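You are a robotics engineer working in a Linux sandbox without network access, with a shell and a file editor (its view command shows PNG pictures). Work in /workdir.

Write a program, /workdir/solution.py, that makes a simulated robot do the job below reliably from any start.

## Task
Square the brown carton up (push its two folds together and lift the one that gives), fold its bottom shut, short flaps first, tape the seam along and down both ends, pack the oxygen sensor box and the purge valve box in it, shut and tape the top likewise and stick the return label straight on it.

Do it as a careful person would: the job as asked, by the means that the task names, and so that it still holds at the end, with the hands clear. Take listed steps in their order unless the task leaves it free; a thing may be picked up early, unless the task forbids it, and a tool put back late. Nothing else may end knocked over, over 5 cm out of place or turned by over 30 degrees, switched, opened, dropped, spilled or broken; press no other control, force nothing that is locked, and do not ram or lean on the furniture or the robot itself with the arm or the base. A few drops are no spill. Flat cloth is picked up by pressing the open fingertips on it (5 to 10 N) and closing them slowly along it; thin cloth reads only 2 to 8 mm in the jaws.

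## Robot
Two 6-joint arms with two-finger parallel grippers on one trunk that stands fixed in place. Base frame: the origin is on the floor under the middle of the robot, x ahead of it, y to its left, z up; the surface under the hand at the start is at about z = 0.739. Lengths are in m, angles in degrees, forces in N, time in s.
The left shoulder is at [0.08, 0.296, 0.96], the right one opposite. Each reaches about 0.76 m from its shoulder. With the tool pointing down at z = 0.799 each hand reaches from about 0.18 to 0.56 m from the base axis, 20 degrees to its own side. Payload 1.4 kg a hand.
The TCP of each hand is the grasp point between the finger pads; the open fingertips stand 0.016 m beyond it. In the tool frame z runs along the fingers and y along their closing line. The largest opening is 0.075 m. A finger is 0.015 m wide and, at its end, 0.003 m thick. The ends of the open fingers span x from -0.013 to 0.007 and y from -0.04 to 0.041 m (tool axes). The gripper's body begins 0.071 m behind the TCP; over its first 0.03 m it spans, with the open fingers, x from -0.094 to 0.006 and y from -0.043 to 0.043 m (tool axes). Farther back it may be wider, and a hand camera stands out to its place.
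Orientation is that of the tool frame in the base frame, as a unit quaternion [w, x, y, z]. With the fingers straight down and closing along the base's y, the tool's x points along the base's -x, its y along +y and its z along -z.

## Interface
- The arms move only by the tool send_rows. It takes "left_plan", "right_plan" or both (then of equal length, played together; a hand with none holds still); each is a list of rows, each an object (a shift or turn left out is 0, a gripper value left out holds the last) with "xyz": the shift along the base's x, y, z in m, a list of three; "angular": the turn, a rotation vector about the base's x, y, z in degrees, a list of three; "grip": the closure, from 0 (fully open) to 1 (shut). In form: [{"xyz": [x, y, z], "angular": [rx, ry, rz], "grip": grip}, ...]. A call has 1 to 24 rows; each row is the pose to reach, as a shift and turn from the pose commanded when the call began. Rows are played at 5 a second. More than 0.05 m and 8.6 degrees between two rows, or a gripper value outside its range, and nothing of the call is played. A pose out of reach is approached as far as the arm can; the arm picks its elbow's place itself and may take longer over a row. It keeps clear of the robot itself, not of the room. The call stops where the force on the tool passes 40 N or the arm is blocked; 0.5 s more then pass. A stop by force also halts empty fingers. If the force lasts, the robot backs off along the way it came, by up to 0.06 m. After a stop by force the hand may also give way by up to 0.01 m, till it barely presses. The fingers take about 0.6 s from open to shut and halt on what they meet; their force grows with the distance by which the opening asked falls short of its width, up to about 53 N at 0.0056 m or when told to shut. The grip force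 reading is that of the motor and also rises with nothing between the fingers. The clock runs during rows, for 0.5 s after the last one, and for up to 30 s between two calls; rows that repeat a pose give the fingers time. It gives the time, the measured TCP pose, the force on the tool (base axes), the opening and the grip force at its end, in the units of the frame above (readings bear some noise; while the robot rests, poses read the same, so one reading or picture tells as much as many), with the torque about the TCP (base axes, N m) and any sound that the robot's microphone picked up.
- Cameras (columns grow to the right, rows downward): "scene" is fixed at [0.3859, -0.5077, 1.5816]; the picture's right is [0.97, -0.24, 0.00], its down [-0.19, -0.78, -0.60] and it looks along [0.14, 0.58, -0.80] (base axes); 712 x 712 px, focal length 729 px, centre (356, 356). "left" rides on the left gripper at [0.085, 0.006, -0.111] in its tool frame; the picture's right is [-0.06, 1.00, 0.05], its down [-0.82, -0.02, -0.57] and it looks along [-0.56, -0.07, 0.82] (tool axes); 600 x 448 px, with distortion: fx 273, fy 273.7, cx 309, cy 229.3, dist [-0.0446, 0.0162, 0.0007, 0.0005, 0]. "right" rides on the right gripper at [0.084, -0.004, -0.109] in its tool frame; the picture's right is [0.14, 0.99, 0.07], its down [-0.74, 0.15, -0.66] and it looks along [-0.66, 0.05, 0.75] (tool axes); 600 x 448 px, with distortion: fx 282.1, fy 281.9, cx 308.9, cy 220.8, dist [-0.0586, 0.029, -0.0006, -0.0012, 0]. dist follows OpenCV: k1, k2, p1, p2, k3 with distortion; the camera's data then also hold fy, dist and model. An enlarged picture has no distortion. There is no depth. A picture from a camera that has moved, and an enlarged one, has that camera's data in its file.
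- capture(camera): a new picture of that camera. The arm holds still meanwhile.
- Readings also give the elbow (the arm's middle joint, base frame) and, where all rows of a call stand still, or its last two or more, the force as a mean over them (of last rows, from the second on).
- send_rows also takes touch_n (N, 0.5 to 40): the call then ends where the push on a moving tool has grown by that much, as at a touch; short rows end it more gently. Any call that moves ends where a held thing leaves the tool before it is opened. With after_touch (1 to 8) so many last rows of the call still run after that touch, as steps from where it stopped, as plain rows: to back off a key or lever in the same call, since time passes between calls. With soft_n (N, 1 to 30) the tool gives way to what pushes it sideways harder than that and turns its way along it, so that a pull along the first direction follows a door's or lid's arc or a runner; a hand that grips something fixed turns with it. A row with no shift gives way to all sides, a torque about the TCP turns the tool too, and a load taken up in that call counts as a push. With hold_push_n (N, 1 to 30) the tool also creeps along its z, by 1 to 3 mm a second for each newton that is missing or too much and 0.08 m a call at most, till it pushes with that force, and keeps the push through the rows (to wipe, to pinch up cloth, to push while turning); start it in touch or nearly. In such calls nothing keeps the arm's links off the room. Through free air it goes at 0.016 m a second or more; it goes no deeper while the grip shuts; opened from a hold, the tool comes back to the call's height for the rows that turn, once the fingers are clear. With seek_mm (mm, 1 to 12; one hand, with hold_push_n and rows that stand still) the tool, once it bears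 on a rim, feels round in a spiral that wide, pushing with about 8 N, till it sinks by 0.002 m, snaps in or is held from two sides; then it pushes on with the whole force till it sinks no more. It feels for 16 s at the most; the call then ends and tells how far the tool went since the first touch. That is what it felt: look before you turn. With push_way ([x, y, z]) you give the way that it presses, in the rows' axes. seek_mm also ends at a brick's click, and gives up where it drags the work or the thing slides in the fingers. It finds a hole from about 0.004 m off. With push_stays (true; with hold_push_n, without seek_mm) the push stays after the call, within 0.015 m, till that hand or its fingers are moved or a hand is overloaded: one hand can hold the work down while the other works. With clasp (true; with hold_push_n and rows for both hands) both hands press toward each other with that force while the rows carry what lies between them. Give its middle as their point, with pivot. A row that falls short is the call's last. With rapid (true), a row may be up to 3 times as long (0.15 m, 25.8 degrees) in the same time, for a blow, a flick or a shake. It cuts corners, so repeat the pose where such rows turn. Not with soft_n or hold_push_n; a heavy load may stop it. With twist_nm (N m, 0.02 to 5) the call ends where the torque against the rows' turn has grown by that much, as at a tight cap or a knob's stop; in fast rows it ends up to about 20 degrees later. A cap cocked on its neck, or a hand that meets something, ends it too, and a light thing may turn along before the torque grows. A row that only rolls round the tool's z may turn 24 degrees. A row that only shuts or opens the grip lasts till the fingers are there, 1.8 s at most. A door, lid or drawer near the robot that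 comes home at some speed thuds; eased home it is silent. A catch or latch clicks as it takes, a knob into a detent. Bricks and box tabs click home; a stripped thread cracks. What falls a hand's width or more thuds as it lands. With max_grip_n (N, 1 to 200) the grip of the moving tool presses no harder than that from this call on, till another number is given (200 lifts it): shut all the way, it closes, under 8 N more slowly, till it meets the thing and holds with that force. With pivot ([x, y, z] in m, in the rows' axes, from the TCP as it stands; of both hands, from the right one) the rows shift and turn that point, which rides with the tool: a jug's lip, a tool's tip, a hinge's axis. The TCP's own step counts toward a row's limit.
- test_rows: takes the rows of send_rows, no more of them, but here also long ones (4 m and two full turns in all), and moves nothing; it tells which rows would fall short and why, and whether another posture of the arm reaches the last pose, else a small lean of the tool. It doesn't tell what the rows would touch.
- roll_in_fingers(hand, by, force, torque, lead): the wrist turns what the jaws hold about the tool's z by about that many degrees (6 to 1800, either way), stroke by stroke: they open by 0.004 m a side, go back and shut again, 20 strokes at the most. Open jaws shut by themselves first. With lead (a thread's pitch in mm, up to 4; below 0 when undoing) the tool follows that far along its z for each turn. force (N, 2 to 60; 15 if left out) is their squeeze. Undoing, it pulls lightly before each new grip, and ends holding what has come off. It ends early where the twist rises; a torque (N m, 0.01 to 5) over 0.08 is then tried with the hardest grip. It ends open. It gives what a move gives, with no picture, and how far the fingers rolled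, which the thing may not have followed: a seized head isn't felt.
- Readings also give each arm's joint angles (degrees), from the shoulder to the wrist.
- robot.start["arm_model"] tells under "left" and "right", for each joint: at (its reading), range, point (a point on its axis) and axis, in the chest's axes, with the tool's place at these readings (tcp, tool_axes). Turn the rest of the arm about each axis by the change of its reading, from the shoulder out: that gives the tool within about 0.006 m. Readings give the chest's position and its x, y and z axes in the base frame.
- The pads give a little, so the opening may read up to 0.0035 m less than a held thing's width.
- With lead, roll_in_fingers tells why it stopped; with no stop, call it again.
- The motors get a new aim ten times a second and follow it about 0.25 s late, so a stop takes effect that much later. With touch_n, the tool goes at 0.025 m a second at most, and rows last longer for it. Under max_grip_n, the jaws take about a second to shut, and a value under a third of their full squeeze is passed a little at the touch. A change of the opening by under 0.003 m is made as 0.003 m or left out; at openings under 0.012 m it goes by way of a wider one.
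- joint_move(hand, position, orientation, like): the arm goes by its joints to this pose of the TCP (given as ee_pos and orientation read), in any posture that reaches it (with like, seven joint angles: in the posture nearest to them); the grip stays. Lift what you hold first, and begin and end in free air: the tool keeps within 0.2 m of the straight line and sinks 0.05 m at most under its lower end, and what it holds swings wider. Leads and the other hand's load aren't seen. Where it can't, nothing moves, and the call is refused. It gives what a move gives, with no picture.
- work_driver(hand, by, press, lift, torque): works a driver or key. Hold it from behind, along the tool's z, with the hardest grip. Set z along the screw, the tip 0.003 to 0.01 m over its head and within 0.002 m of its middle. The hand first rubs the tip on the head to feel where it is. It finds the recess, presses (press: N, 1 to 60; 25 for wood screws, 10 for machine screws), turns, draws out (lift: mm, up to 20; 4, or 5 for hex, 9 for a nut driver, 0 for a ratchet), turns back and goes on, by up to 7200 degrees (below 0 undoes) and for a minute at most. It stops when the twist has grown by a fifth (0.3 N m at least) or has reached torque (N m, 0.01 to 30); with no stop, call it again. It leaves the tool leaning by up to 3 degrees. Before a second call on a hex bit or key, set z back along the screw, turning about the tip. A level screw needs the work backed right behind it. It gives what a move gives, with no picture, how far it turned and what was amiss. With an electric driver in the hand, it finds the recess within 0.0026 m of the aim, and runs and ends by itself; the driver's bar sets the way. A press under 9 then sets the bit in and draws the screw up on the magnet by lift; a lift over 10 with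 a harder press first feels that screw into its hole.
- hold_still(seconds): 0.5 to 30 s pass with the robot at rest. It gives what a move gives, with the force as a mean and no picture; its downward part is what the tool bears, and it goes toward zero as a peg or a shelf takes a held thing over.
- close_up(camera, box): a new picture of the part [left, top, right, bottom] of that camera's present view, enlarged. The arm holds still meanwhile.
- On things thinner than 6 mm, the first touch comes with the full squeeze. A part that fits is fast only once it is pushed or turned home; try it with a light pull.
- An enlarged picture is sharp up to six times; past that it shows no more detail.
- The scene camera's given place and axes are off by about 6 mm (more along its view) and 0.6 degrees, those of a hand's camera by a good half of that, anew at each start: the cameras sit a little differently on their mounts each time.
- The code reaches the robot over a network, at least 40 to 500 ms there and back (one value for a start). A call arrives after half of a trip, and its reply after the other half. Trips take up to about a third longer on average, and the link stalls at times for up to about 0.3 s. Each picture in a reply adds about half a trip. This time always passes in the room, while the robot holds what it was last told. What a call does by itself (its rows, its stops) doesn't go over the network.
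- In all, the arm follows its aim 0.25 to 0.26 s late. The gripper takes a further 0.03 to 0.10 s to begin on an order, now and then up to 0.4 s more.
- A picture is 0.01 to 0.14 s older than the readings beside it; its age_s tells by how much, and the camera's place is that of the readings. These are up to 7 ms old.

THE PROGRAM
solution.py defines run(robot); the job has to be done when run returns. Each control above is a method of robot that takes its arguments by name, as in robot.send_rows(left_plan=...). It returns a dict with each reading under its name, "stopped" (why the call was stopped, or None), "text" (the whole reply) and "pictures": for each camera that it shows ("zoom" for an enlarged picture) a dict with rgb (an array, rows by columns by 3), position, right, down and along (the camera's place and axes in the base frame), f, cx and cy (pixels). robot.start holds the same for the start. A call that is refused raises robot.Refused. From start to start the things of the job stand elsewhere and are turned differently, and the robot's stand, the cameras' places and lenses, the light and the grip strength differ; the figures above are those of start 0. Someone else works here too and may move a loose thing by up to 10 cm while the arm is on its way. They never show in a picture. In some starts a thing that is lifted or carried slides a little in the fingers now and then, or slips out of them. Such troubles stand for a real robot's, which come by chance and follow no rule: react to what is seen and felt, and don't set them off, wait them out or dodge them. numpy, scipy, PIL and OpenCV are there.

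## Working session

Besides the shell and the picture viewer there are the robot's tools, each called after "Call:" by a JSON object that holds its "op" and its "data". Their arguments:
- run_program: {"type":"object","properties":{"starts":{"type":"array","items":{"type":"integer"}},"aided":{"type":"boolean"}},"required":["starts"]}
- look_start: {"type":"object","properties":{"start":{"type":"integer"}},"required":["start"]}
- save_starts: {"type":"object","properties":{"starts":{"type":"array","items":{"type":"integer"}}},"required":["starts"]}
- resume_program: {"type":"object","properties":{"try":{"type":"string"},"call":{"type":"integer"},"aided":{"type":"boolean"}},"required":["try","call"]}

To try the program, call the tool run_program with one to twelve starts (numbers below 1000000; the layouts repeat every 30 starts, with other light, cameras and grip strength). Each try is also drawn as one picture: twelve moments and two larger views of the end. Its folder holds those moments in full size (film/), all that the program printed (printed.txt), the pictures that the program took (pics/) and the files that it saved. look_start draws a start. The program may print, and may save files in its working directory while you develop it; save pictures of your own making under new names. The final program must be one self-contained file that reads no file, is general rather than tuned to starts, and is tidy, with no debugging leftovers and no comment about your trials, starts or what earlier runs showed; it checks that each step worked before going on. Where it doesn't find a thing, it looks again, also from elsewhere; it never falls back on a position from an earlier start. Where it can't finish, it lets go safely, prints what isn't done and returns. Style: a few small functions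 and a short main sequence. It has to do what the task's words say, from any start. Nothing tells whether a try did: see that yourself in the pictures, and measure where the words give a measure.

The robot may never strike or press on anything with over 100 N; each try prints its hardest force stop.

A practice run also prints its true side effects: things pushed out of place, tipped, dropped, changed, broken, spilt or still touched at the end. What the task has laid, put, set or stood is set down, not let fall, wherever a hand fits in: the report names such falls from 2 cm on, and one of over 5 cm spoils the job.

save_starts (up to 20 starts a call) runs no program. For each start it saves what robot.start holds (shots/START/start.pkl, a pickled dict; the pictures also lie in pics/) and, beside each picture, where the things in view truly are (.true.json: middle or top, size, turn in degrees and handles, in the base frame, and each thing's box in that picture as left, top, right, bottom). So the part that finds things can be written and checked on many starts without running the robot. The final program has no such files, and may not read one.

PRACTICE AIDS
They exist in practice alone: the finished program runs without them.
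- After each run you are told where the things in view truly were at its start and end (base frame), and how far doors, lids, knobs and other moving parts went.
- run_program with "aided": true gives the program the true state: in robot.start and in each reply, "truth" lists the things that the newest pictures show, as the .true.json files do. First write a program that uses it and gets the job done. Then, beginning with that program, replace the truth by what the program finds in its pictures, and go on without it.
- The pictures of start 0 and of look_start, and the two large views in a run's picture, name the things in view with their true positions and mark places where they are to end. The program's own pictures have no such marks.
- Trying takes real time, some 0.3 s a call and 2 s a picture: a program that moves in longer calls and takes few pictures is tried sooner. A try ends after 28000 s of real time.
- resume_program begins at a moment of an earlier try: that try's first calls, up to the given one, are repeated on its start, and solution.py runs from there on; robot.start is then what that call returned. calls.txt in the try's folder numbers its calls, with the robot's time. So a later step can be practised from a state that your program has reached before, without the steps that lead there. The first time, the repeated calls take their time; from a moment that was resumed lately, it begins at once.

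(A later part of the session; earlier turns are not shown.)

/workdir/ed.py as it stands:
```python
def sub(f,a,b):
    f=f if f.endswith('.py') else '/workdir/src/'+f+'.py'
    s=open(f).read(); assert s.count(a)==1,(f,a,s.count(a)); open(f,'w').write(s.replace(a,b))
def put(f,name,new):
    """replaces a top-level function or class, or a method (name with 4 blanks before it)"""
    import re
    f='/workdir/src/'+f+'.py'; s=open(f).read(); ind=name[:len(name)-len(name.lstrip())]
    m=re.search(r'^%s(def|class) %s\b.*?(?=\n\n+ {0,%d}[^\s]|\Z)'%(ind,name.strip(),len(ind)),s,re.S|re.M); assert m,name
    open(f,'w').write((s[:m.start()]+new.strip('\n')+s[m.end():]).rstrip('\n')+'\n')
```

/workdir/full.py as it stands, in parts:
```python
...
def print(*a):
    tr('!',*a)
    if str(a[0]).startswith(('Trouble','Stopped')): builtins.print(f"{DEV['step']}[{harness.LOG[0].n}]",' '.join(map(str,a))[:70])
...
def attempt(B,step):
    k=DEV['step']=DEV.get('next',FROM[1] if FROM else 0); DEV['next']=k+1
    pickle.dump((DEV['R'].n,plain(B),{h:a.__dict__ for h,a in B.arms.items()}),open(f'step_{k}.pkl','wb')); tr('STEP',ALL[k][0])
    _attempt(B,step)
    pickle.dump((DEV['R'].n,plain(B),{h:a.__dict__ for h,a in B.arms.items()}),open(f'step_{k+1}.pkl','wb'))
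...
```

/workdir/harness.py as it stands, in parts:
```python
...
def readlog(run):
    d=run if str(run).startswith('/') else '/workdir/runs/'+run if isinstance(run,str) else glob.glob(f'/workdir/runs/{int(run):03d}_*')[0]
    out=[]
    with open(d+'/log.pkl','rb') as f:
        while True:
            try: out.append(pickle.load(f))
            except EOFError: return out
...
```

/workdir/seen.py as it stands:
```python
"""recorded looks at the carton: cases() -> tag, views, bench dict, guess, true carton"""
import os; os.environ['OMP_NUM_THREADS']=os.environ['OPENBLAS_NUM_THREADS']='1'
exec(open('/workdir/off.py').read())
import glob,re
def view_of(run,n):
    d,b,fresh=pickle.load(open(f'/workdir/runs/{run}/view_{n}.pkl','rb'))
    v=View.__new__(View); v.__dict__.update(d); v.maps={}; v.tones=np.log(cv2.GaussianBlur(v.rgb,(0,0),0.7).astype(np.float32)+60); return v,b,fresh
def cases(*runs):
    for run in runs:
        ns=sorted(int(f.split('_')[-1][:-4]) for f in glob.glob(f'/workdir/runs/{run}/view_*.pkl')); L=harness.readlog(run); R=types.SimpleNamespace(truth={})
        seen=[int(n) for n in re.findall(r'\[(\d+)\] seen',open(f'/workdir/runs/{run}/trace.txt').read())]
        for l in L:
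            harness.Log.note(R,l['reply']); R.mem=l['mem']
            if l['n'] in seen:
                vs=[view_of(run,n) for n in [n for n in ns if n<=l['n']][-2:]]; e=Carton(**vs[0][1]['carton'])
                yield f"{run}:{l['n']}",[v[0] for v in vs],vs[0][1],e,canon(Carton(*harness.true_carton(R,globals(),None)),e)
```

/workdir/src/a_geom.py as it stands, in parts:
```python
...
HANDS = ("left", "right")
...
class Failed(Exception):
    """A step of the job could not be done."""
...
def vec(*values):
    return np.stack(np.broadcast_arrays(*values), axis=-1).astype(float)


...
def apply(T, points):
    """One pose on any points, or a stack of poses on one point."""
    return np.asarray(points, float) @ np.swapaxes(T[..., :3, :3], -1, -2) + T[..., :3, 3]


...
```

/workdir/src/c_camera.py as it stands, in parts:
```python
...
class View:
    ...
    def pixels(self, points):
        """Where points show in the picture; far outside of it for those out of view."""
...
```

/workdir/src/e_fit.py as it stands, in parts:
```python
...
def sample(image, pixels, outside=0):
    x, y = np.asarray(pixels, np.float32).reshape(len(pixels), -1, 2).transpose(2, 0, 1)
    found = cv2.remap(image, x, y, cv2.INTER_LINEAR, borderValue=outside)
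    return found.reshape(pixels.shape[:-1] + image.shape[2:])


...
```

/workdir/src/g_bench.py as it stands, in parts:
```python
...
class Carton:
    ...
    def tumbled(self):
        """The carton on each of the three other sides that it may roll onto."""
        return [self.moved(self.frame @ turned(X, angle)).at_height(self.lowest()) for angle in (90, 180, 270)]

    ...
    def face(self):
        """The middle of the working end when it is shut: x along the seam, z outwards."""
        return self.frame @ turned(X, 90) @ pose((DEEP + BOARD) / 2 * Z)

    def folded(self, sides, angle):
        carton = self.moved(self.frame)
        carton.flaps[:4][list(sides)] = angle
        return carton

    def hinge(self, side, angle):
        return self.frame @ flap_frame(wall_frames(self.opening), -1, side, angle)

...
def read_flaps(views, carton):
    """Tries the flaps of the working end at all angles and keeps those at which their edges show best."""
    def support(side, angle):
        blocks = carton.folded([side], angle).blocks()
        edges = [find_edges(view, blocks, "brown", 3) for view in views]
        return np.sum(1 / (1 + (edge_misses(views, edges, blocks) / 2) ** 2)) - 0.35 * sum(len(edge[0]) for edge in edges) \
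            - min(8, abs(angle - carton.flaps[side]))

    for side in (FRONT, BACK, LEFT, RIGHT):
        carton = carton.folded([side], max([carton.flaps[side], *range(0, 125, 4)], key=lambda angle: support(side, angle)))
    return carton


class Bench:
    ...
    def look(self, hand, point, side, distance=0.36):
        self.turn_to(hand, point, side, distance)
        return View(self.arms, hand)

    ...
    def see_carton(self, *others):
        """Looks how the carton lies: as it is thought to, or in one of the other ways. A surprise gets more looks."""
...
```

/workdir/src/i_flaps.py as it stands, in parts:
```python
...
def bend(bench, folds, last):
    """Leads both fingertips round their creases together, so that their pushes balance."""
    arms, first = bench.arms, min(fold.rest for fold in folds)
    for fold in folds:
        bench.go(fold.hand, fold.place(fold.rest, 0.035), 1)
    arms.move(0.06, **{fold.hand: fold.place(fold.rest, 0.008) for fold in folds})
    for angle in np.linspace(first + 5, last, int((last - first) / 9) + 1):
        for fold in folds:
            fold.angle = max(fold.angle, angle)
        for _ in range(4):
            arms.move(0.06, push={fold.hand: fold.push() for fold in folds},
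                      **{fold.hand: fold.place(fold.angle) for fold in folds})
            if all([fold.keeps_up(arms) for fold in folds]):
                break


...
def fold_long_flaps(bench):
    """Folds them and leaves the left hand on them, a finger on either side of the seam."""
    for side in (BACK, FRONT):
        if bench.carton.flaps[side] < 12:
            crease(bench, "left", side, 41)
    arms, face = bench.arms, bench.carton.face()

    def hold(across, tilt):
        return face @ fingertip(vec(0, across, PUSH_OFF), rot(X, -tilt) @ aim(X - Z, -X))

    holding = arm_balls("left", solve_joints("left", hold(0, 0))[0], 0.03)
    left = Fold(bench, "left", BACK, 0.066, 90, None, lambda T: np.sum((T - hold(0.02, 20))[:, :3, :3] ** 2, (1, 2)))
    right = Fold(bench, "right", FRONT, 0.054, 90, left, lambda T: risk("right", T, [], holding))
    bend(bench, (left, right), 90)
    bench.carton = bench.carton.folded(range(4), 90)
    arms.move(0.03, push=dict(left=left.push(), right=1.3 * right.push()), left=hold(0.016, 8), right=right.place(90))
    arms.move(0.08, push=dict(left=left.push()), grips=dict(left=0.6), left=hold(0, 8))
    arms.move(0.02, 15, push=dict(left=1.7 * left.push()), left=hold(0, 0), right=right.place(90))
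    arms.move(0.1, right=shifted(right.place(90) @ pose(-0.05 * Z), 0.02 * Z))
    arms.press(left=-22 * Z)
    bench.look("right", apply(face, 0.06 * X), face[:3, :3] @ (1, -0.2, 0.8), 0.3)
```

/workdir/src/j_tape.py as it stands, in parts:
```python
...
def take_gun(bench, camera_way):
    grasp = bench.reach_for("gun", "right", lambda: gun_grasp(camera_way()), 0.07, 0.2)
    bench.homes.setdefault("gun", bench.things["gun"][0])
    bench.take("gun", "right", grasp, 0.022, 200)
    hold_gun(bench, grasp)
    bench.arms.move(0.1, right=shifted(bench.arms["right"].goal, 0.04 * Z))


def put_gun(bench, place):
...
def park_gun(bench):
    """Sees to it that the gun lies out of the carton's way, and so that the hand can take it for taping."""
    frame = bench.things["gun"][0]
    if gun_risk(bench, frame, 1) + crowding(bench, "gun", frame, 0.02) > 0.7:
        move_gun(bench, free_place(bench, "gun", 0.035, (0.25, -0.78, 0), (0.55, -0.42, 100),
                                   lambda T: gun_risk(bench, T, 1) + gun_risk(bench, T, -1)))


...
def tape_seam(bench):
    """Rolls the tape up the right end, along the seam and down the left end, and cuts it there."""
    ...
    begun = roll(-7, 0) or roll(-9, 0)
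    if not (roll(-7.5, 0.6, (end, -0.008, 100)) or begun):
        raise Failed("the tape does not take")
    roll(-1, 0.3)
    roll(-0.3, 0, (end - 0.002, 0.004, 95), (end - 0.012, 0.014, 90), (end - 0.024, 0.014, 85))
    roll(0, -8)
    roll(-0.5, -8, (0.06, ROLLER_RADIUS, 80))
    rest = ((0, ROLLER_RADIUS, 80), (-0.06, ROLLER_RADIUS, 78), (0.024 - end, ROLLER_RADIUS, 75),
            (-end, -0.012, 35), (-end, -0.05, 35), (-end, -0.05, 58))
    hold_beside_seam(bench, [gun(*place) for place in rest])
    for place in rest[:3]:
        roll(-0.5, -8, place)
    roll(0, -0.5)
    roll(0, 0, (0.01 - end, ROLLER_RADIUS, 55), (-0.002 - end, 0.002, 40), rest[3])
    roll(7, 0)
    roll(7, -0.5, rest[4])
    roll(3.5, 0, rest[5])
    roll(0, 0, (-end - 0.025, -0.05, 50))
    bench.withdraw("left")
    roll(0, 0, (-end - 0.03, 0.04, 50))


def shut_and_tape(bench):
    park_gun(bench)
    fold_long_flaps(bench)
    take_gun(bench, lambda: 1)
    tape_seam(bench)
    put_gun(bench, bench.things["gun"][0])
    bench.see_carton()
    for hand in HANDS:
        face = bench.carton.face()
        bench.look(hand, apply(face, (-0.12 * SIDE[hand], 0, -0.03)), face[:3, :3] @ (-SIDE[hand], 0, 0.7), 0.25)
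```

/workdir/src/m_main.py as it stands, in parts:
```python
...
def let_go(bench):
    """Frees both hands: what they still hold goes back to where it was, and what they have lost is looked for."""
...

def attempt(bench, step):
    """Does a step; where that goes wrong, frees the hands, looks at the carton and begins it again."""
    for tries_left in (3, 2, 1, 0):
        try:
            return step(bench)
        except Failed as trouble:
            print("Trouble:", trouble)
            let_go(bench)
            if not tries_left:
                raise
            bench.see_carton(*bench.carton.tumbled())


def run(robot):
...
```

View /workdir/tmp/v.png

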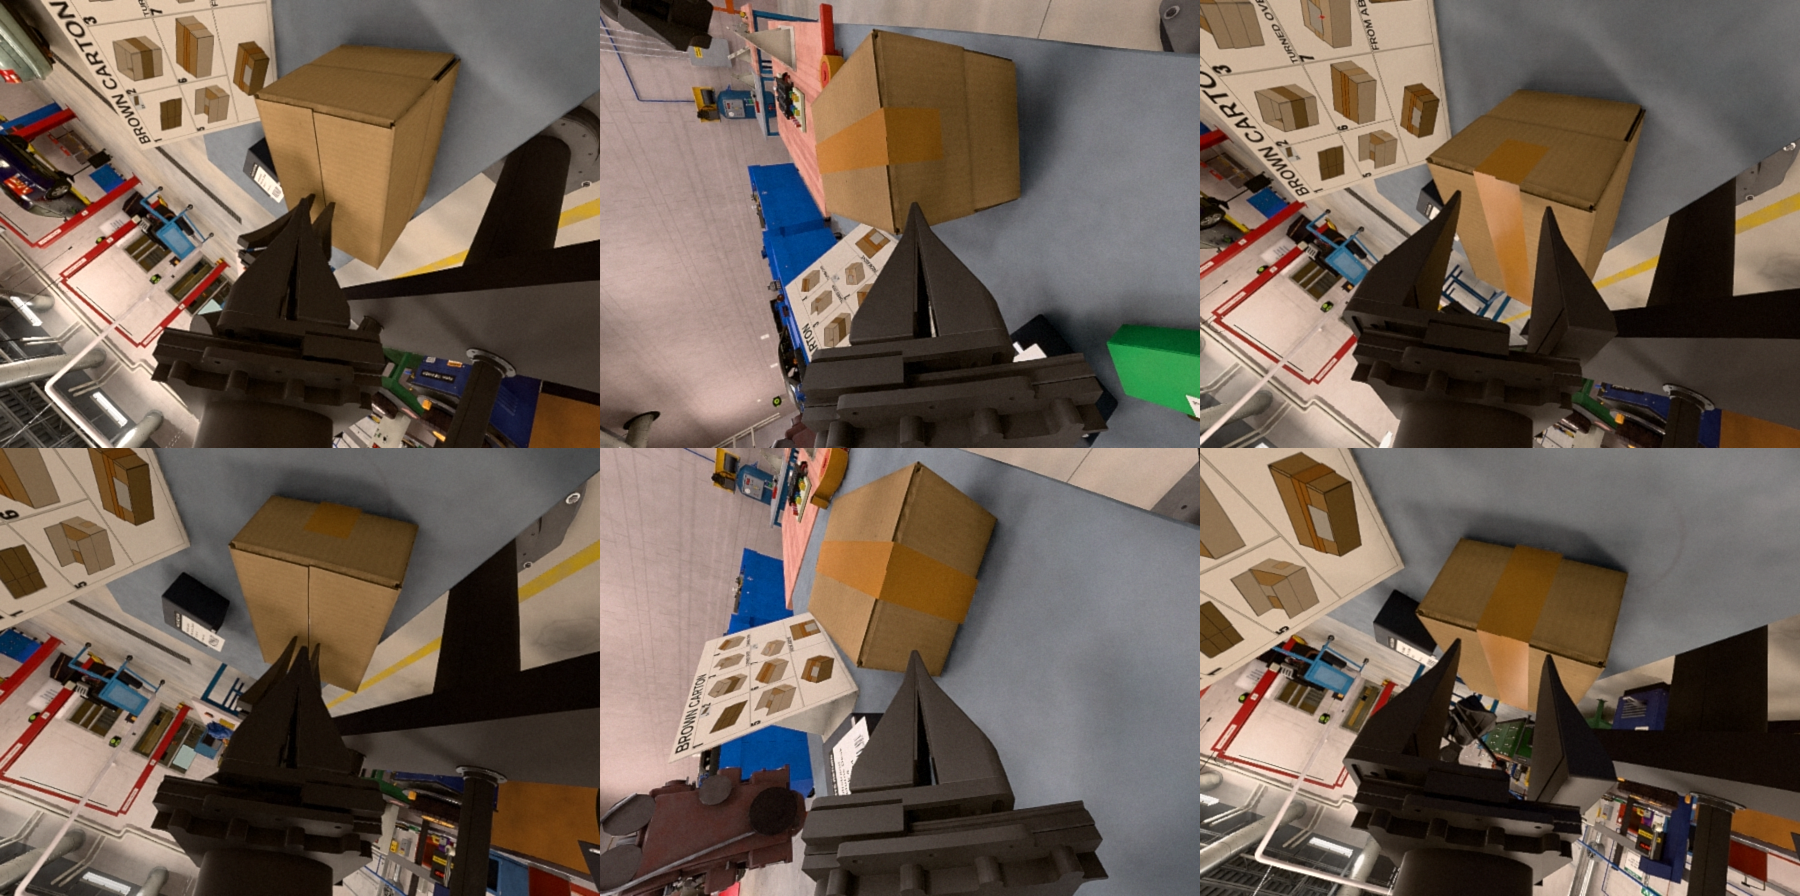

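```bash
cd /workdir && cat > tmp/a.py <<'E'
exec(open('/workdir/seen.py').read())
run='100_start4'; np.set_printoptions(linewidth=200)
for n in (209,259,262,446,505,508,255,256,492,493):
    v,b,f=view_of(run,n); c=Carton(**b['carton']); face=c.face(); e=LONG/2+BOARD
    spots=np.array([(-e,0,-z) for z in (0.035,0.025,0.015)]+[(x,0,0) for x in np.linspace(-0.11,0.11,9)]+[(e,0,-z) for z in (0.015,0.025,0.035)])
    px=v.pixels(apply(face,spots[:,None]+vec(0,np.array([-0.05,-0.04,-0.008,0,0.008,0.04,0.05]),0)))
    t=np.log(sample(cv2.GaussianBlur(v.rgb,(0,0),1.5),px)+6.); hid=sample(v.hidden,px,1)[:,2:5].any(1)
    tint=t[...,:1]-t[...,1:]; d=np.median(tint[:,2:5],1)-np.median(tint[:,[0,1,5,6]],1)
    print(n,v.hand[0],' '.join('   --  ' if h else '%3d,%3d'%tuple(100*x) for x,h in zip(d,hid)))
    if n in(209,446): print(read_flaps([v],c).flaps)
E
python3 tmp/a.py; cat src/h_turn.py src/k_pack.py src/l_label.py
```

```text
209 r  -1, -4  -1, -2    --      --      --      --      --      --     0,  2   0, -4   0,  0   0,  0   0,  1   0,  1   0,  0
[ 92. 124.  88.  90.   0.   0.   0.   0.]
259 l  13, 81  14, 84  15, 90  16, 56  16, 58  16, 57  16, 55  15, 52  15, 51  15, 48  14, 45  10, 33  15, 44  15, 47  14, 51
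262 r    --      --      --      --    14, 64  14, 64  14, 66  16, 74  14, 55  10, 18   5,  1   2, -5  14, 94  14, 92  15, 92
446 r    --      --      --      --      --      --      --      --     0, -5  -2, -4   0, -3  -1, -2   1,  0   0,  0   0,  0
[92. 90. 90. 90. 90. 92. 90. 90.]
505 l  16,110  15,101  16,102  17, 62  16, 56  15, 53  14, 46  15, 44  14, 42  14, 39  14, 37  16, 41  13, 37  14, 40  13, 42
508 r  -3,-16  -1,-11   0, -8   6,  8   3, -5   2, -7   2, -6   3, -1   6,  6   8, 19  11, 28  12, 33  14, 90  14, 92  14, 89
255 l  14, 49  15, 51  14, 51   4,  0  11, 28  15, 63  18, 82  18, 87  17, 85  18, 80  18, 79  20, 85  18, 82  19, 79  19, 81
256 r   0, -1   5,  0   5,  0   6,  5  13, 41  16, 72  15, 81  16, 86  17, 95  16, 98  17, 91    --      --      --      --  
492 l   0,  8   1,  8   2,  8   7,  8   5,  0   5, -5   5, -8   5, -8   4, -4   6,  2   8, 10   0,  0   1,  2  12, 29  14, 35
493 r   0, -4  -2,-17  -3,-24  -9,-44  -9,-42  -8,-34  -7,-33  -9,-48  -8,-51  -9,-50  -8,-41   0,  0   0,  0   0,  0   0,  0


# -------------------------------------------------------- turning the carton

def carry_carton(bench, goal):
    """Lifts the carton between two fingertips, so that it swings as it is to stand, and sets it down in that frame."""
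    arms, carton = bench.arms, bench.carton
    pin = carton.balance() + 0.058 * goal[2, :3]
    end = carton.moved(goal).at_height(bench.level)
    tilt = wrap(angle_of(*goal[2, 1:3]) - angle_of(*carton.frame[2, 1:3]))
    stages = [carton.moved(carton.frame @ turned(X, share * tilt)).at_height(bench.level) for share in (0, 0.3, 0.6, 1)]
    start, stop = apply(carton.frame, pin), apply(end.frame, pin)
    heights = [apply(stage.frame, pin)[2] for stage in stages]
    top = max(heights) + 0.015
    points = [vec(*start[:2], z) for z in heights[:3] + [top]] + [vec(*stop[:2], top), stop]
    stages = [stage.moved(shifted(stage.frame, point - apply(stage.frame, pin))) for stage, point in zip(stages + [end, end], points)]
    stages[4:4] = [carton.moved(blend(stages[3].frame, stages[4].frame, share)) for share in (0.25, 0.5, 0.75)]
    scenes = [(bench.blocks(stage),) for stage in stages]
    inward = {hand: [SIDE[hand] * stage.frame[:3, 0] for stage in stages] for hand in HANDS}
    paths = {}
    for hand in HANDS:
        tips = [apply(stage.frame, pin - SIDE[hand] * (LONG / 2 + BOARD + 0.002) * X) for stage in stages]
        paths[hand] = plan_stroke(hand, tips, scenes, lambda T, k: 0.15 * (1 - T[:, :3, 2] @ inward[hand][k]), 25)

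    def tips_at(k, gap=0.0):
        return {hand: shifted(paths[hand][k], -gap * inward[hand][k]) for hand in HANDS}

    def squeeze(k):
        return {hand: 8 * inward[hand][k] for hand in HANDS}

    for hand, T in tips_at(0, 0.02).items():
        bench.go(hand, T, 1)
    arms.move(0.05, **tips_at(0))
    arms.move(push=squeeze(0), **tips_at(0))
    arms.move(0.07, push=squeeze(0), **{hand: path[1:4] for hand, path in paths.items()})
    arms.move(0.1, push=squeeze(8), **{hand: path[4:8] for hand, path in paths.items()})
    arms.move(0.05, push=squeeze(8), **tips_at(8))
    arms.move(**tips_at(8))
    arms.move(0.08, **tips_at(8, 0.03))
    bench.carton = end


def plan_pinch(bench, goal, hand):
    """Poses that scoop up the edge of the lying tube's upper flap and tip the tube over its far edge onto its end."""
    carton, edge = bench.carton, vec(0, -DEEP / 2 - FLAP, (SHORT + BOARD) / 2)
    end = carton.moved(goal).at_height(bench.level)

    def tipped(base, angle, about):
        stage = base.moved(base.frame @ pose(about, rot(X, angle)) @ pose(-about))
        return stage.at_height(bench.level)

    raised, leant = tipped(carton, -52, edge), tipped(end, 32, -edge)
    stages = [tipped(carton, -SCOOP, edge), raised] \
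        + [carton.moved(blend(raised.frame, leant.frame, share)).at_height(bench.level + 0.03) for share in (0, 0.5, 1)] \
        + [leant, tipped(end, 16, -edge), end]

    def poses(x):
        grasp = fingertip(edge + vec(x[..., 2], 0.028, 0), rot(Z, x[..., 0]) @ aim(Y, X) @ rot(Z, 180 * (x[..., 1] > 0)))
        path = [stage.frame @ grasp for stage in stages]
        return [shifted(path[0], apply(carton.frame, edge) - apply(stages[0].frame, edge))] + path + [path[-1] @ pose(-0.05 / cosd(x[..., :1]) * Z)]

    def cost(x):
        return sum(risk(hand, T, blocks, None, 0.03, (), 24) for T, blocks in zip(poses(x), scenes)) + (x[:, 0] / 150) ** 2 + (x[:, 2] / 0.06) ** 2

    scenes = [bench.blocks(stage) for stage in [carton] + stages + [end]]
    x = search(cost, (-65, -1, -0.03), (65, 1, 0.03), 80, 5)
    return poses(x)


SCOOP = 18.0


def stand_on_end(bench):
    arms, carton, goal, hand = bench.arms, bench.carton, bench.spots.bottom_up, "left"
    path = plan_pinch(bench, goal, hand)
    slope = carton.frame[:3, :3] @ rot(X, -SCOOP)
    ready = shifted(path[0], 0.014 * slope[:, 2])
    bench.go(hand, shifted(ready, -0.05 * slope[:, 1]), 0.35)
    arms.move(0.08, **{hand: [ready, shifted(ready, 0.025 * Z)]})
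    arms.move(0.08, grips={hand: 1}, **{hand: shifted(path[0], 0.06 * Z)})
    arms.move(0.1, 30, **{hand: path[1:6]})
    arms.move(0.08, 25, **{hand: path[6:-1] + [shifted(path[-2], 0.022 * Z)] * 6 + [path[-2]]})
    arms.grip(hand, 0.6)
    arms.move(**{hand: path[-1]})
    bench.carton = carton.moved(goal).at_height(bench.level)
    bench.see_carton(carton)
    if bench.carton.frame[2, 1] > -0.9:
        raise Failed("the carton does not stand on its end")


def turn_over(bench):
    """Lays the carton on its side and then stands it on its bottom."""
    goal = bench.spots.top_up
    if bench.carton.flaps[FRONT] > 45:
        bench.carton = bench.carton.reversed()
    for _ in range(5):
        if close_to(bench.carton.frame, goal, 0.02, 8):
            return
        carry_carton(bench, bench.spots.lying if bench.carton.frame[2, 1] > 0.5 else goal)
        bench.see_carton(*bench.carton.tumbled())
    raise Failed("the carton could not be turned over")


# -------------------------------------------------------------------- packing

def box_balls(half, grasp):
    r = half[2] / 2
    middles = [(x, y * (half[1] - r), z * r) for x in np.linspace(r - half[0], half[0] - r, 5) for y in (-1, 1) for z in (-1, 1)]
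    return np.c_[apply(inv(grasp), middles), np.full(len(middles), r)]


def plan_box_grasp(bench, name, place):
    """A grasp of a box that suits both where it is and where it is to go: the hand's poses on it, here and there."""
    frame, half = bench.things[name]
    blocks = bench.blocks(without=[name])

    def poses(x):
        offset, tilt, lean, first, second = x.T
        grasp = fingertip(vec(offset * (half[0] - 0.02), 0, half[2] - 0.022), rot(Y, tilt) @ aim(-Z, X))
        return turned(Z, 180 * (first > 0)) @ turned(X, lean) @ grasp, turned(Z, 180 * (second > 0)) @ grasp

    def cost(x):
        return (x[:, 2] / 12) ** 2 + 0.2 * x[:, 0] ** 2 + sum(
            risk("left", shifted(T @ grasp, up * Z), blocks, None, 2 * half[1] + spare, (), 0)
            for T, grasp, spare in zip((frame, place), poses(x), (0.02, 0.008)) for up in (0, 0.03))

    x = search(cost, (-1, -35, -18, -1, -1), (1, 35, 18, 1, 1), 200)
    return poses(x)


def plan_rise(bench, hand, T, height, width, held=()):
    """Poses that lift the hand out of a narrow place, leaning as the arm's reach asks."""
    blocks, shares = bench.blocks(), np.linspace(0, 1, 7)

    def poses(x):
        return [fingertip(apply(T, FINGER_END) + vec(s * x[..., 0], s * x[..., 1], 0.025 + s * (height - 0.025)),
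                          from_turn(s * x[..., 2:]) @ T[:3, :3]) for s in shares]

    def cost(x):
        return sum(risk(hand, stop, blocks, None, width, held, 0) for stop in poses(x)[1:]) + 0.3 * np.sum((x / bound) ** 2, 1)

    bound = vec(0.08, 0.08, 45, 45, 45)
    x = search(cost, -bound, bound, 120, 6)
    return poses(x)


def move_box(bench, name, place, height):
    """Takes a box and sets it down at a place, coming from that height over it."""
    arms, half, plans = bench.arms, bench.things[name][1], []

    def plan():
        plans.append(plan_box_grasp(bench, name, place))
        return plans[-1][0]

    bench.take(name, "left", bench.reach_for(name, "left", plan, 0.05, 0), 2 * half[1], 14)
    grasp, width = plans[-1][1], 2 * half[1] + 0.008
    arms["left"].carry(1.2, inv(grasp)[:3, 3], balls=box_balls(half, grasp))
    arms.move(0.08, left=shifted(arms["left"].goal, 0.04 * Z))
    rise = plan_rise(bench, "left", place @ grasp, height, width, arms["left"].held)
    bench.go("left", rise[-1])
    arms.move(0.09, 25, left=rise[-2::-1])
    arms.move(0.04, left=place @ grasp)
    bench.release("left", place, width)
    arms.move(0.12, left=rise)


def clear_boxes(bench):
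    """Sets boxes aside that lie where the carton needs room."""
    for name in sorted(BOXES, key=lambda name: -bench.things[name][0][1, 3]):
        def awkward(T):
            return ((length(T[..., :2, 3] - arm_foot("left")[:2]) - 0.38) / 0.12) ** 4

        if crowding(bench, name, bench.things[name][0], 0.04, False) > 0.7:
            move_box(bench, name, free_place(bench, name, 0.065, (0.25, 0.05, -90), (0.56, 0.5, 90), awkward), 0.05)


def pack(bench, name):
    """Stacks the boxes crosswise in the middle, where the short flaps can swing past them."""
    height = bench.things[name][1][2] + 2 * bench.things["green"][1][2] * (name == "blue")
    place = bench.carton.face() @ pose((BOARD - DEEP + height) * Z, rot(Z, 90 * (name == "blue")))
    for slack in (0.004, 0.006, 0.012) if name == "green" else (0.015, 0.02):
        move_box(bench, name, place, bench.level + DEEP + FLAP + 0.025 + bench.things[name][1][2] - place[2, 3])
        bench.find(name, "left", [bench.look("left", place[:3, 3], Z, 0.33)])
        if close_to(bench.things[name][0], place, slack, 12):
            return
    raise Failed(f"the {NAMES[name]} does not lie right in the carton")


# ----------------------------------------------------------------- labelling

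PINCH = vec(-0.043, 0, 0)


def laying_down(place):
    """The label's frames on its way onto a place: its far end, which droops, comes down first."""
    stops = ((-0.04, 0.09, 8), (-0.016, 0.075, 8), (-0.016, 0.066, 8), (-0.034, 0.04, 5), (-0.042, 0.008, 3))
    return [place @ pose((along, 0, height), rot(Y, slope)) @ pose(-PINCH) for along, height, slope in stops]


def plan_label_grasp(bench, place):
    """A pinch of the label's free end that suits both the feeder and the place."""
    label, blocks = bench.things["label"][0], bench.blocks(without=["label"])
    frames = [label, label @ pose(-0.04 * X), label @ pose((-0.03, 0, 0.1))] + laying_down(place)[::2]

    def grasp(x):
        return fingertip(PINCH, rot(Z, x[..., 0]) @ rot(Y, x[..., 1]) @ aim(X, np.sign(x[..., 2:]) * Y))

    def cost(x):
        return sum(risk("left", frame @ grasp(x), blocks, None, 0.01, (), 12) for frame in frames) \
            + (x[:, 0] / 70) ** 2 + ((x[:, 1] - 22) / 35) ** 2

    x = search(cost, (-70, 15, -1), (70, 50, 1), 60, 5)
    return grasp(x)


def dab(bench, points):
    """Presses the right fingertip on points of the carton, one after the other, and stays on the last."""
    arms, scene = bench.arms, (bench.blocks(), bench.balls("left"))
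    for T in plan_stroke("right", points, [scene] * len(points), lambda T, k: 1 + T[:, 2, 2]):
        if arms["right"].push.any():
            arms.move(right=shifted(arms["right"].goal, 0.02 * Z))
        bench.go("right", shifted(T, 0.02 * Z), 1)
        arms.move(0.05, right=T)
        arms.press(right=-8 * Z)


def stick_label(bench):
    arms, place = bench.arms, bench.carton.face() @ pose(0.043 * Y)
    bench.things["label"] = bench.things["feeder"][0] @ pose((-0.026, 0, FEEDER[2])), LABEL
    bench.find("label", "left", [])
    grasp = plan_label_grasp(bench, place)
    bench.go("left", bench.things["label"][0] @ pose(-0.04 * X) @ grasp, 0.65)
    label = bench.things.pop("label")[0]
    arms.move(0.05, left=label @ grasp)
    arms.grip("left", 1)
    drooping = apply(inv(grasp) @ pose(PINCH, rot(Y, 15)), vec((0.03, 0.06, 0.085), 0, 0))
    arms["left"].carry(balls=np.c_[drooping, np.full(3, 0.035)])
    arms.move(0.05, left=[label @ pose(shift) @ grasp for shift in ((-0.01, 0, 0.02), (-0.03, 0, 0.1))])
    way = [frame @ grasp for frame in laying_down(place)]
    bench.go("left", way[0])
    arms.move(0.05, left=way[1:])
    arms["left"].carry()
    dab(bench, [apply(place, (0.03, 0, 0.002))])
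    arms.grip("left", 0.85)
    arms.move(0.04, left=shifted(way[-1], place[:3, :3] @ (-0.048, 0, 0.004)))
    bench.withdraw("left")
    dab(bench, apply(place, [(along, across, 0.002) for along in (0.045, 0, -0.045) for across in (-0.024, 0.024)]))
    bench.withdraw("right")
    bench.things["label"] = place, LABEL
    bench.find("label", "left", [], 0.08)
    if not close_to(bench.things["label"][0], place, 0.03, 8):
        raise Failed("the label is not straight on the carton")
```

```bash
cd /workdir && cat > tmp/a.py <<'E'
exec(open('/workdir/off.py').read())
import glob,os,re
seen=set()
for d in sorted(glob.glob(f'/workdir/runs/*')):
    try: L=harness.readlog(os.path.basename(d))
    except Exception as e: continue
    for i,l in enumerate(L):
        s=l['reply'].get('stopped') or ''
        if 'left the tool' in s and (l['n'],l['reply']['t']) not in seen:
            seen.add((l['n'],l['reply']['t'])); print(os.path.basename(d),l['n'],s[:60],l['reply'].get('heard'))
            for m in L[max(0,i-3):i+2]:
                t=m['reply'].get('truth') or []; t=t['things'] if isinstance(t,dict) else t
                print('    ',m['n'],m['reply'].get('t'),m['reply'].get('left_grip_width'),m['reply'].get('right_grip_width'),[(x['centre'],x['yaw'],x['tilt']) for x in t if 'gun' in x['name']])
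E
python3 tmp/a.py | cut -c1-150; cat src/g2_room.py
```

```text
045_start0 106 stopped in row 9 (left hand): the held thing left the tool;  None
     103 None None None [([0.543, -0.431, 0.768], 33.0, 0)]
     104 None None None [([0.543, -0.431, 0.768], 33.0, 0)]
     105 166.5 0.0297 0.0 [([0.543, -0.431, 0.768], 33.0, 0)]
     106 170.2 0.0 0.0 [([0.543, -0.431, 0.768], 33.0, 0)]
     107 175.2 0.0 0.0 []
046_start0 95 stopped in row 19 (left hand): the held thing left the tool; None
     92 None None None [([0.543, -0.431, 0.768], 33.0, 0)]
     93 None None None [([0.543, -0.431, 0.768], 33.0, 0)]
     94 165.3 0.0297 0.0 [([0.543, -0.431, 0.768], 33.0, 0)]
     95 170.6 0.0 0.0 [([0.543, -0.431, 0.768], 33.0, 0)]
     96 173.0 0.0 0.0 [([0.543, -0.431, 0.768], 33.0, 0)]


# ------------------------------------------- looking round and making room

LOOKOUTS = (((-25, 32, 68, 81, 9, 42), (25, 20, 94, 79, 12, 54)),
            ((-45, -22, 131, 25, -18, 99), (13, 8, 53, 80, -35, 106)),
            ((-48, -2, 92, 79, -46, 78), (-36, -2, 134, 29, -52, 51)),
            ((22, -14, 95, 79, 4, 73), (-44, 22, 112, 42, -54, 33)),
            ((-31, 31, 82, 81, -26, -7), (17, 28, 75, 80, -3, -43)),
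            ((3, 8, 133, 11, 51, -89), (20, -12, 72, 80, 50, -101)),
            ((0, 15, 54, 77, 54, -105), (54, -12, 120, 42, 53, -77)),
            ((-25, 0, 100, 80, 0, -10), (-15, 0, 100, 80, 0, 10)))


def survey(arms):
    """Looks at the table from many sides, which also shows the arms' errors, and finds the things on it."""
    views = []
    for postures in LOOKOUTS:
        arms.swing(dict(left=1, right=1), **{hand: tool_pose(hand, vec(*q)) for hand, q in zip(HANDS, postures)})
        views += [View(arms, hand) for hand in HANDS]
    calibration, flat = Calibration(arms, views), [(tube_middle(0), vec((LONG + SHORT) / 2, DEEP / 2 + FLAP, BOARD))]
    front = calibration.level_on(locate(views, "brown", flat, pose((0.45, -0.15, 0.74), rot(Z, -90)), 0.4, (-50, 0, 50))[0])
    balance_colours(arms, views, front)
    bench = Bench(arms, front, table_edges(views, front[2, 3]))
    foot = locate(views, "pale", [(pose(0.03 * X), vec(0.03, 0.215, 0))], pose((0.75, -0.15, bench.level)), 0.33, (-30, 30))[0]
    bench.things["leaflet"] = foot @ turned(Y, -60) @ pose((0.15, 0, -0.02)), vec(0.15, 0.22, 0.02)
    for name, half, hand, height in (("green", BOXES["green"], "left", 0), ("blue", BOXES["blue"], "left", 0),
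                                     ("label", LABEL, "left", 2 * FEEDER[2]), ("gun", GUN, "right", 0)):
        bench.things[name] = pose((0.5, 0.35 * SIDE[hand] - 0.2, bench.level + height + half[2])), half
        bench.find(name, hand, views, 0.4)
    bench.things["feeder"] = bench.things["label"][0] @ pose((0.026, 0, -FEEDER[2])), FEEDER
    bench.spots = Spots(bench)
    return bench


def choose_spot(bench, cartons, wish, slack, inset, awkward=lambda frames: 0):
    """Where the carton, in all these shapes, has room and is that far in on the table. `wish` tells where the arms
    work best: distance and bearing from the left arm's foot, and heading; `slack` how much each of them may differ."""
    points = dots([block for carton in cartons for block in carton.blocks()])
    fixtures = [bench.things[name] for name in ("leaflet", "feeder", "label")]

    def placed(x):
        distance, bearing, turn = np.moveaxis(wish + x * slack, -1, 0)
        return pose(arm_foot("left") * (1, 1, 0) + vec(distance * cosd(bearing), distance * sind(bearing), bench.level), rot(Z, turn))

    def cost(x):
        room = gaps(spread_out(placed(x), points), 0, fixtures).min(-1)
        lacks = np.maximum(0, [0.035 - room, inset - bench.inside(placed(x)[:, :3, 3])])
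        return np.sum(x ** 2, 1) + np.sum((lacks / 0.012) ** 2, 0) + 5 * awkward(placed(x))

    x = search(cost, (-4, -4, -4), (4, 4, 4), 100)
    return placed(x) @ cartons[0].frame


class Spots:
    """Where the carton is to be for each part of the job, and the room that it takes there."""

    def __init__(self, bench):
        flat = Carton(tube_middle(2))
        tube = Carton(turned(X, -90), 90).at_height(0)
        lying, upright = (Carton(turned(X, tilt), 90, np.repeat((0, 90), 4)).at_height(0) for tilt in (0, -90))
        self.flat = choose_spot(bench, [flat, flat.opened(136)], vec(0.56, -41, -98), vec(0.07, 10, 12), 0.14, opening_risk)
        self.bottom_up = choose_spot(bench, [tube], vec(0.55, -46.5, -55), vec(0.02, 4, 6), 0.1)
        self.lying = choose_spot(bench, [lying], vec(0.57, -44, -90), vec(0.025, 5, 10), 0.1)
        self.top_up = choose_spot(bench, [upright], vec(0.48, -45, -63), vec(0.012, 4, 5), 0.09)
        self.room = flat.moved(self.flat).opened(136).blocks() + [(self.flat @ pose((0.26, -0.03, 0)), vec(0.06, 0.1, 0.1))] + [
            (frame @ carton.bulk()[0], carton.bulk()[1]) for carton, frame in
            ((flat, bench.carton.frame), (flat, self.flat), (tube, self.bottom_up), (lying, self.lying), (upright, self.top_up))]


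def crowding(bench, name, frame, margin, others=True):
    """0 where a thing is well on the table and that far from the carton's room and from the other things."""
    blocks = bench.spots.room + [block for other, block in bench.things.items() if others and other != name]
    points = dots([(np.eye(4), bench.things[name][1])])
    balls = GUN_BALLS if name == "gun" else np.c_[points, np.zeros(len(points))]
    room = gaps(spread_out(frame, balls[:, :3]), balls[:, 3], blocks).min(-1)
    return np.sum((np.maximum(0, [margin - room, 0.07 - bench.inside(frame[..., :3, 3])]) / 0.02) ** 2, 0)


def free_place(bench, name, margin, low, high, awkward):
    """A place for a thing between two bounds for x, y and heading: free, handy and not far from where it is."""
    frame, half = bench.things[name]

    def placed(x):
        return pose(vec(x[..., 0], x[..., 1], bench.level + half[2]), rot(Z, x[..., 2]))

    x = search(lambda x: crowding(bench, name, placed(x), margin) + awkward(placed(x)) + length(x[:, :2] - frame[:2, 3]), low, high)
    return placed(x)
```

```bash
cd /workdir && grep -l "left the tool" runs/*/printed.txt runs/*/trace.txt | tr '\n' ' '; sed -n 1,32p src/a_geom.py; python3 - <<'E'
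from ed import *
put('j_tape','shut_and_tape','''def seam_is_taped(bench):
    """Looks from both ends, and then from above, for a strip that is redder than the card on either side of it."""
    face, downs = bench.carton.face(), (-0.015, -0.025, -0.035)
    spots = np.array([(x, 0, 0) for x in np.linspace(-0.11, 0.11, 12)] + [(s * (LONG / 2 + BOARD), 0, z) for s in (-1, 1) for z in downs])
    points = apply(face, spots[:, None] + vec(0, (-0.008, 0, 0.008, -0.05, -0.04, 0.04, 0.05), 0))
    taped = np.zeros(len(spots), bool)
    for steep in (0.7, 2.5):
        for hand in HANDS:
            view = bench.look(hand, apply(face, (-0.12 * SIDE[hand], 0, -0.03)), face[:3, :3] @ (-SIDE[hand], 0, steep), 0.25)
            pixels = view.pixels(points)
            redness = np.log(sample(cv2.GaussianBlur(view.rgb, (0, 0), 1.5), pixels) + 6.0) @ (1, -1, 0)
            shown = ~sample(view.hidden, pixels[:, 1], 1).astype(bool) & (SIDE[hand] * spots[:, 0] < LONG / 2)
            taped |= shown & (np.median(redness[:, :3], 1) - np.median(redness[:, 3:], 1) > 0.06)
        if taped.all():
            return True
    return False


def shut_and_tape(bench):
    park_gun(bench)
    fold_long_flaps(bench)
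    take_gun(bench, lambda: 1)
    tape_seam(bench)
    put_gun(bench, bench.things["gun"][0])
    bench.see_carton()
    if not (bench.carton.is_shut() and seam_is_taped(bench)):
        raise Failed("the seam is not taped from end to end")
    bench.carton = bench.carton.folded(range(4), 90)
''')
sub('j_tape','(-end, -0.05, 58))','(-end, -0.047, 58))')
sub('j_tape','(-end - 0.025, -0.05, 50)','(-end - 0.025, -0.047, 50)')
sub('g_bench','''    def hinge(self''','''    def is_shut(self):
        return min(self.flaps[[FRONT, BACK]]) > 78

    def hinge(self''')
sub('g_bench','''    for side in (FRONT, BACK, LEFT, RIGHT):
        carton =''','''    for side in (FRONT, BACK, LEFT, RIGHT):
        if side == LEFT and carton.is_shut():
            break
        carton =''')
sub('i_flaps','''    bench.look("right", apply(face, 0.06 * X), face[:3, :3] @ (1, -0.2, 0.8), 0.3)''','''    if not read_flaps([bench.look("right", apply(face, 0.06 * X), face[:3, :3] @ (1, -0.2, 0.8), 0.3)], bench.carton).is_shut():
        raise Failed("a long flap has sprung up")''')
sub('i_flaps','np.linspace(first + 5, last,','np.linspace(min(first + 5, last), last,')
put('m_main','attempt','''def attempt(bench, step):
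    """Does a step; where that goes wrong, frees the hands, looks at the carton and begins it again."""
    for tries in range(5):
        try:
            if tries:
                let_go(bench)
                bench.see_carton(*bench.carton.tumbled())
            return step(bench)
        except Failed as trouble:
            print("Trouble:", trouble)
    let_go(bench)
    raise Failed("a step went wrong five times")
''')
E
cat src/f_plan.py | sed -n 1,60p; cat src/h0_open.py
```

```text
runs/045_start0/printed.txt runs/046_start0/printed.txt from contextlib import suppress

import numpy as np
import cv2
from scipy.optimize import least_squares
from scipy.spatial.transform import Rotation

HANDS = ("left", "right")
X, Y, Z = np.eye(3)


class Failed(Exception):
    """A step of the job could not be done."""


class Stopped(Failed):
    """The robot ended a move early."""


class Slipped(Failed):
    """A thing has left the hand."""


# ------------------------------------- geometry (for single items and for stacks)

def vec(*values):
    return np.stack(np.broadcast_arrays(*values), axis=-1).astype(float)


def length(v):
    return np.linalg.norm(v, axis=-1)



# ------------------------------------------------------------------ planning

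FINGER_BALLS = ((0, 0.011, 0.003), (0.001, -0.001, 0.005), (-0.013, -0.001, 0.005), (0, -0.015, 0.006), (-0.013, -0.015, 0.006),
                (-0.026, -0.015, 0.006), (-0.002, -0.03, 0.009), (-0.021, -0.03, 0.009), (-0.04, -0.03, 0.009),
                (-0.006, -0.05, 0.014), (-0.035, -0.05, 0.014), (-0.064, -0.05, 0.014))
LINK_BALLS = {6: [(x, y, -0.074, 0.02) for x in (-0.012, -0.044, -0.076) for y in (-0.029, 0, 0.029)]
              + [(-0.044, 0, z, 0.033) for z in (-0.11, -0.14, -0.172)]
              + [(x, 0, -0.122, 0.01) for x in (0, 0.02, 0.04, 0.06)] + [(0.088, 0, -0.119, 0.022)],
              3: [(0.074, 0, 0.07, 0.038), (0.03, 0, 0.05, 0.035), (0, 0, 0, 0.045)],
              2: [(x, 0, 0.06, 0.04) for x in (0.06, 0.11, 0.16, 0.2)] + [(0, 0, 0, 0.1)],
              1: [(0, 0, z, 0.05) for z in (0.12, 0.2)]}
TRUNK = [(pose((0, 0, 0.88)), vec(0.15, 0.42, 0.04)), (pose((0, 0, 0.45)), vec(0.08, 0.08, 0.45))]
ARM_GAP = 0.01


def arm_balls(hand, q, width, held=()):
    """The arm as balls: their middles and radii. The fingers' come first, from their ends on."""
    frames = link_frames(hand, q)
    fingers = [(x, side * (width / 2 + 0.8 * r), z, r) for x, z, r in FINGER_BALLS for side in (-1, 1)]
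    groups = [(6, fingers)] + list(LINK_BALLS.items()) + [(6, held)] * (len(held) > 0)
    middles = [spread_out(frames[link], np.array(balls)[:, :3]) for link, balls in groups]
    return np.concatenate(middles, axis=-2), np.concatenate([np.array(balls)[:, 3] for _, balls in groups])


def gaps(middles, radii, blocks, balls=None):
    """How far each ball is from the nearest of the blocks and of the other balls."""
    points = middles.reshape(-1, 3).T.astype(np.float32)
    nearest = np.ones(points.shape[1], np.float32)
    for T, half in blocks:
        back = inv(T).astype(np.float32)
        out = abs(back[:3, :3] @ points + back[:3, 3:]) - half.astype(np.float32)[:, None]
        nearest = np.minimum(nearest, np.sqrt(np.sum(np.maximum(out, 0) ** 2, 0)) + np.minimum(out.max(0), 0))
    if balls is not None:
        others, sizes = (a[balls[1] > 0.008].astype(np.float32) for a in balls)
        squares = np.sum(others ** 2, 1)[:, None] - 2 * others @ points + np.sum(points ** 2, 0)
        nearest = np.minimum(nearest, np.min(np.sqrt(abs(squares)) - sizes[:, None], 0) - ARM_GAP)
    return nearest.reshape(middles.shape[:-1]) - radii


def risk(hand, T, blocks, balls=None, width=0.0, held=(), touching=6, margin=0.0):
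    """0 for poses that are well within reach and clear; 1 where a joint is at its limit or the arm touches."""
    q, spare = solve_joints(hand, T)
    middles, radii = arm_balls(hand, q, width, held)
    lack = np.maximum(0, 1 - (gaps(middles, radii, blocks + TRUNK, balls) - margin) / np.clip(radii, 0.005, 0.022))[..., touching:]
    return np.maximum(0, 1.3 - spare / 10) ** 2 + lack.max(-1) ** 2 + 0.02 * (np.sum(lack ** 2, -1) + (q[..., 5] / 100) ** 2)


def leaning(lean_x, lean_y, roll):
    """Tool axes: fingers down and camera toward the robot, rolled, then the fingers' ends swung along x and y."""
    return from_turn(vec(lean_y, -lean_x, 0)) @ rot(Z, roll) @ aim(-Z, -X)


def fingertip(point, R):
    return pose(point - R @ FINGER_END, R)


def smoothest(options, costs, turn):
    """One of the orientations for each step, so that their costs and the turns between them add up to the least."""


# ---------------------------------------------------- squaring the carton up

LOWER_FINGER = FINGER_END - 0.025 * Y


def slide_carton(bench, goal):
    """Presses a fingertip of either hand on the flat carton and slides it."""
    arms, paths, beside, down = bench.arms, {}, None, dict(left=-5 * Z, right=-5 * Z)
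    frames = [blend(bench.carton.frame, goal, share) for share in np.linspace(0, 1, 4)]
    for hand in HANDS:
        points = [apply(frame, (-0.13 * SIDE[hand], -0.01, 0.003)) for frame in frames]
        paths[hand] = plan_stroke(hand, points, [(bench.blocks(), beside)] * 4, lambda T, k: 1 + T[:, 2, 2], 25)
        beside = bench.balls(hand, *paths[hand])
    for hand in HANDS:
        bench.go(hand, shifted(paths[hand][0], 0.03 * Z), 1)
    arms.move(0.05, **{hand: paths[hand][0] for hand in HANDS})
    arms.press(**down)
    arms.move(0.06, 20, push=down, **paths)
    ends = {hand: path[-1] for hand, path in paths.items()}
    for _ in range(2):
        lags = {hand: (apply(T, FINGER_END) - arms[hand].tip()) * (1, 1, 0) for hand, T in ends.items()}
        arms.move(0.06, push=down, **{hand: shifted(arms[hand].goal, lag) for hand, lag in lags.items()})
    arms.move(0.06, **ends)
    arms.move(**{hand: shifted(T, 0.04 * Z) for hand, T in ends.items()})
    bench.carton = bench.carton.moved(goal)
    bench.see_carton()


def on_ledge(front, across, height, lean=30):
    return front @ fingertip(vec(0.025, across, height), rot(X, lean) @ aim(-Z, -X))


def at_fold(front, along, height, lean=45):
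    """The open right hand with the end of its lower finger there."""
    return front @ pose((along, -0.035, height), rot(Y, lean) @ aim(-Z, -Y)) @ pose(-LOWER_FINGER)


def on_wall(front, angle):
    along, _, height = vec(0.117, 0, BOARD) + rot(Y, -angle) @ (0.158, 0, -BOARD)
    return at_fold(front, along, height, np.interp(angle, (45, 90), (45, 55)))


def opening_risk(front):
    return sum(risk("left", on_ledge(front, *place), [], margin=0.005) for place in ((-0.13, 0.004, 16), (-0.15, 0.03))) \
        + sum(risk("right", T, []) for T in (at_fold(front, 0.305, 0.03), on_wall(front, 45)))


def raise_walls(bench):
    """Holds the lower layer down by the ledge of its flap, pushes the right fold at the left one and lifts it, and
    holds it well past upright until the creases have set, so that the carton springs back to square."""
    arms, front, first = bench.arms, bench.carton.front(), bench.carton.opening
    bench.go("left", on_ledge(front, -0.15, 0.03), 1)
    arms.move(0.06, left=on_ledge(front, -0.148, 0.0075, 16))
    arms.move(0.03, left=on_ledge(front, -0.129, 0.0075, 16))
    arms.move(0.005, 15, push=dict(left=front[:3, :3] @ (0, 2, -8)), left=on_ledge(front, -0.131, 0.004, 16))
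    arms.move(0.005, 15, push=dict(left=front[:3, :3] @ (0, 3, -12)), left=on_ledge(front, -0.131, 0.004))
    bench.go("right", at_fold(front, 0.305, 0.03), 1 / 3)
    arms["right"].carry(end=LOWER_FINGER)
    arms.move(0.04, push=dict(right=-1.5 * Z), right=at_fold(front, 0.303, 0.002))
    arms.move(0.03, push=dict(right=-1.5 * Z - 3.5 * front[:3, 0]), right=at_fold(front, 0.285, 0.002))
    for angles in ((5,), (10, 20, 30, 45)):
        arms.move(0.04, push=dict(right=-3 * front[:3, 0] * (first < 10)),
                  right=[at_fold(front, 0.115 + SHORT * cosd(a), SHORT * sind(a) - 0.004) for a in angles])
    arms.move(0.12, right=[on_wall(front, angle) for angle in range(50, 141, 6)])
    arms.robot.hold_still(seconds=9)
    arms.move(0.12, right=[on_wall(front, angle) for angle in range(135, 40, -10)])
    arms["right"].carry()
    bench.carton = bench.carton.opened(90)
    arms.move(left=on_ledge(front, -0.13, 0.006))
    arms.move(0.08, grips=dict(right=1), left=on_ledge(front, -0.152, 0.03), right=arms["right"].goal)


def square_up(bench):
    bench.see_carton()
    for slack in (0.012, 0.015, 0.02):
        if bench.carton.opening < 10 and not close_to(bench.carton.frame, bench.spots.flat, slack, 300 * slack):
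            slide_carton(bench, bench.spots.flat)
    raise_walls(bench)
    bench.see_carton(*(bench.carton.opened(angle) for angle in (2, 25, 55)))
    if bench.carton.opening < 82:
        raise Failed("the carton did not stay open")
```

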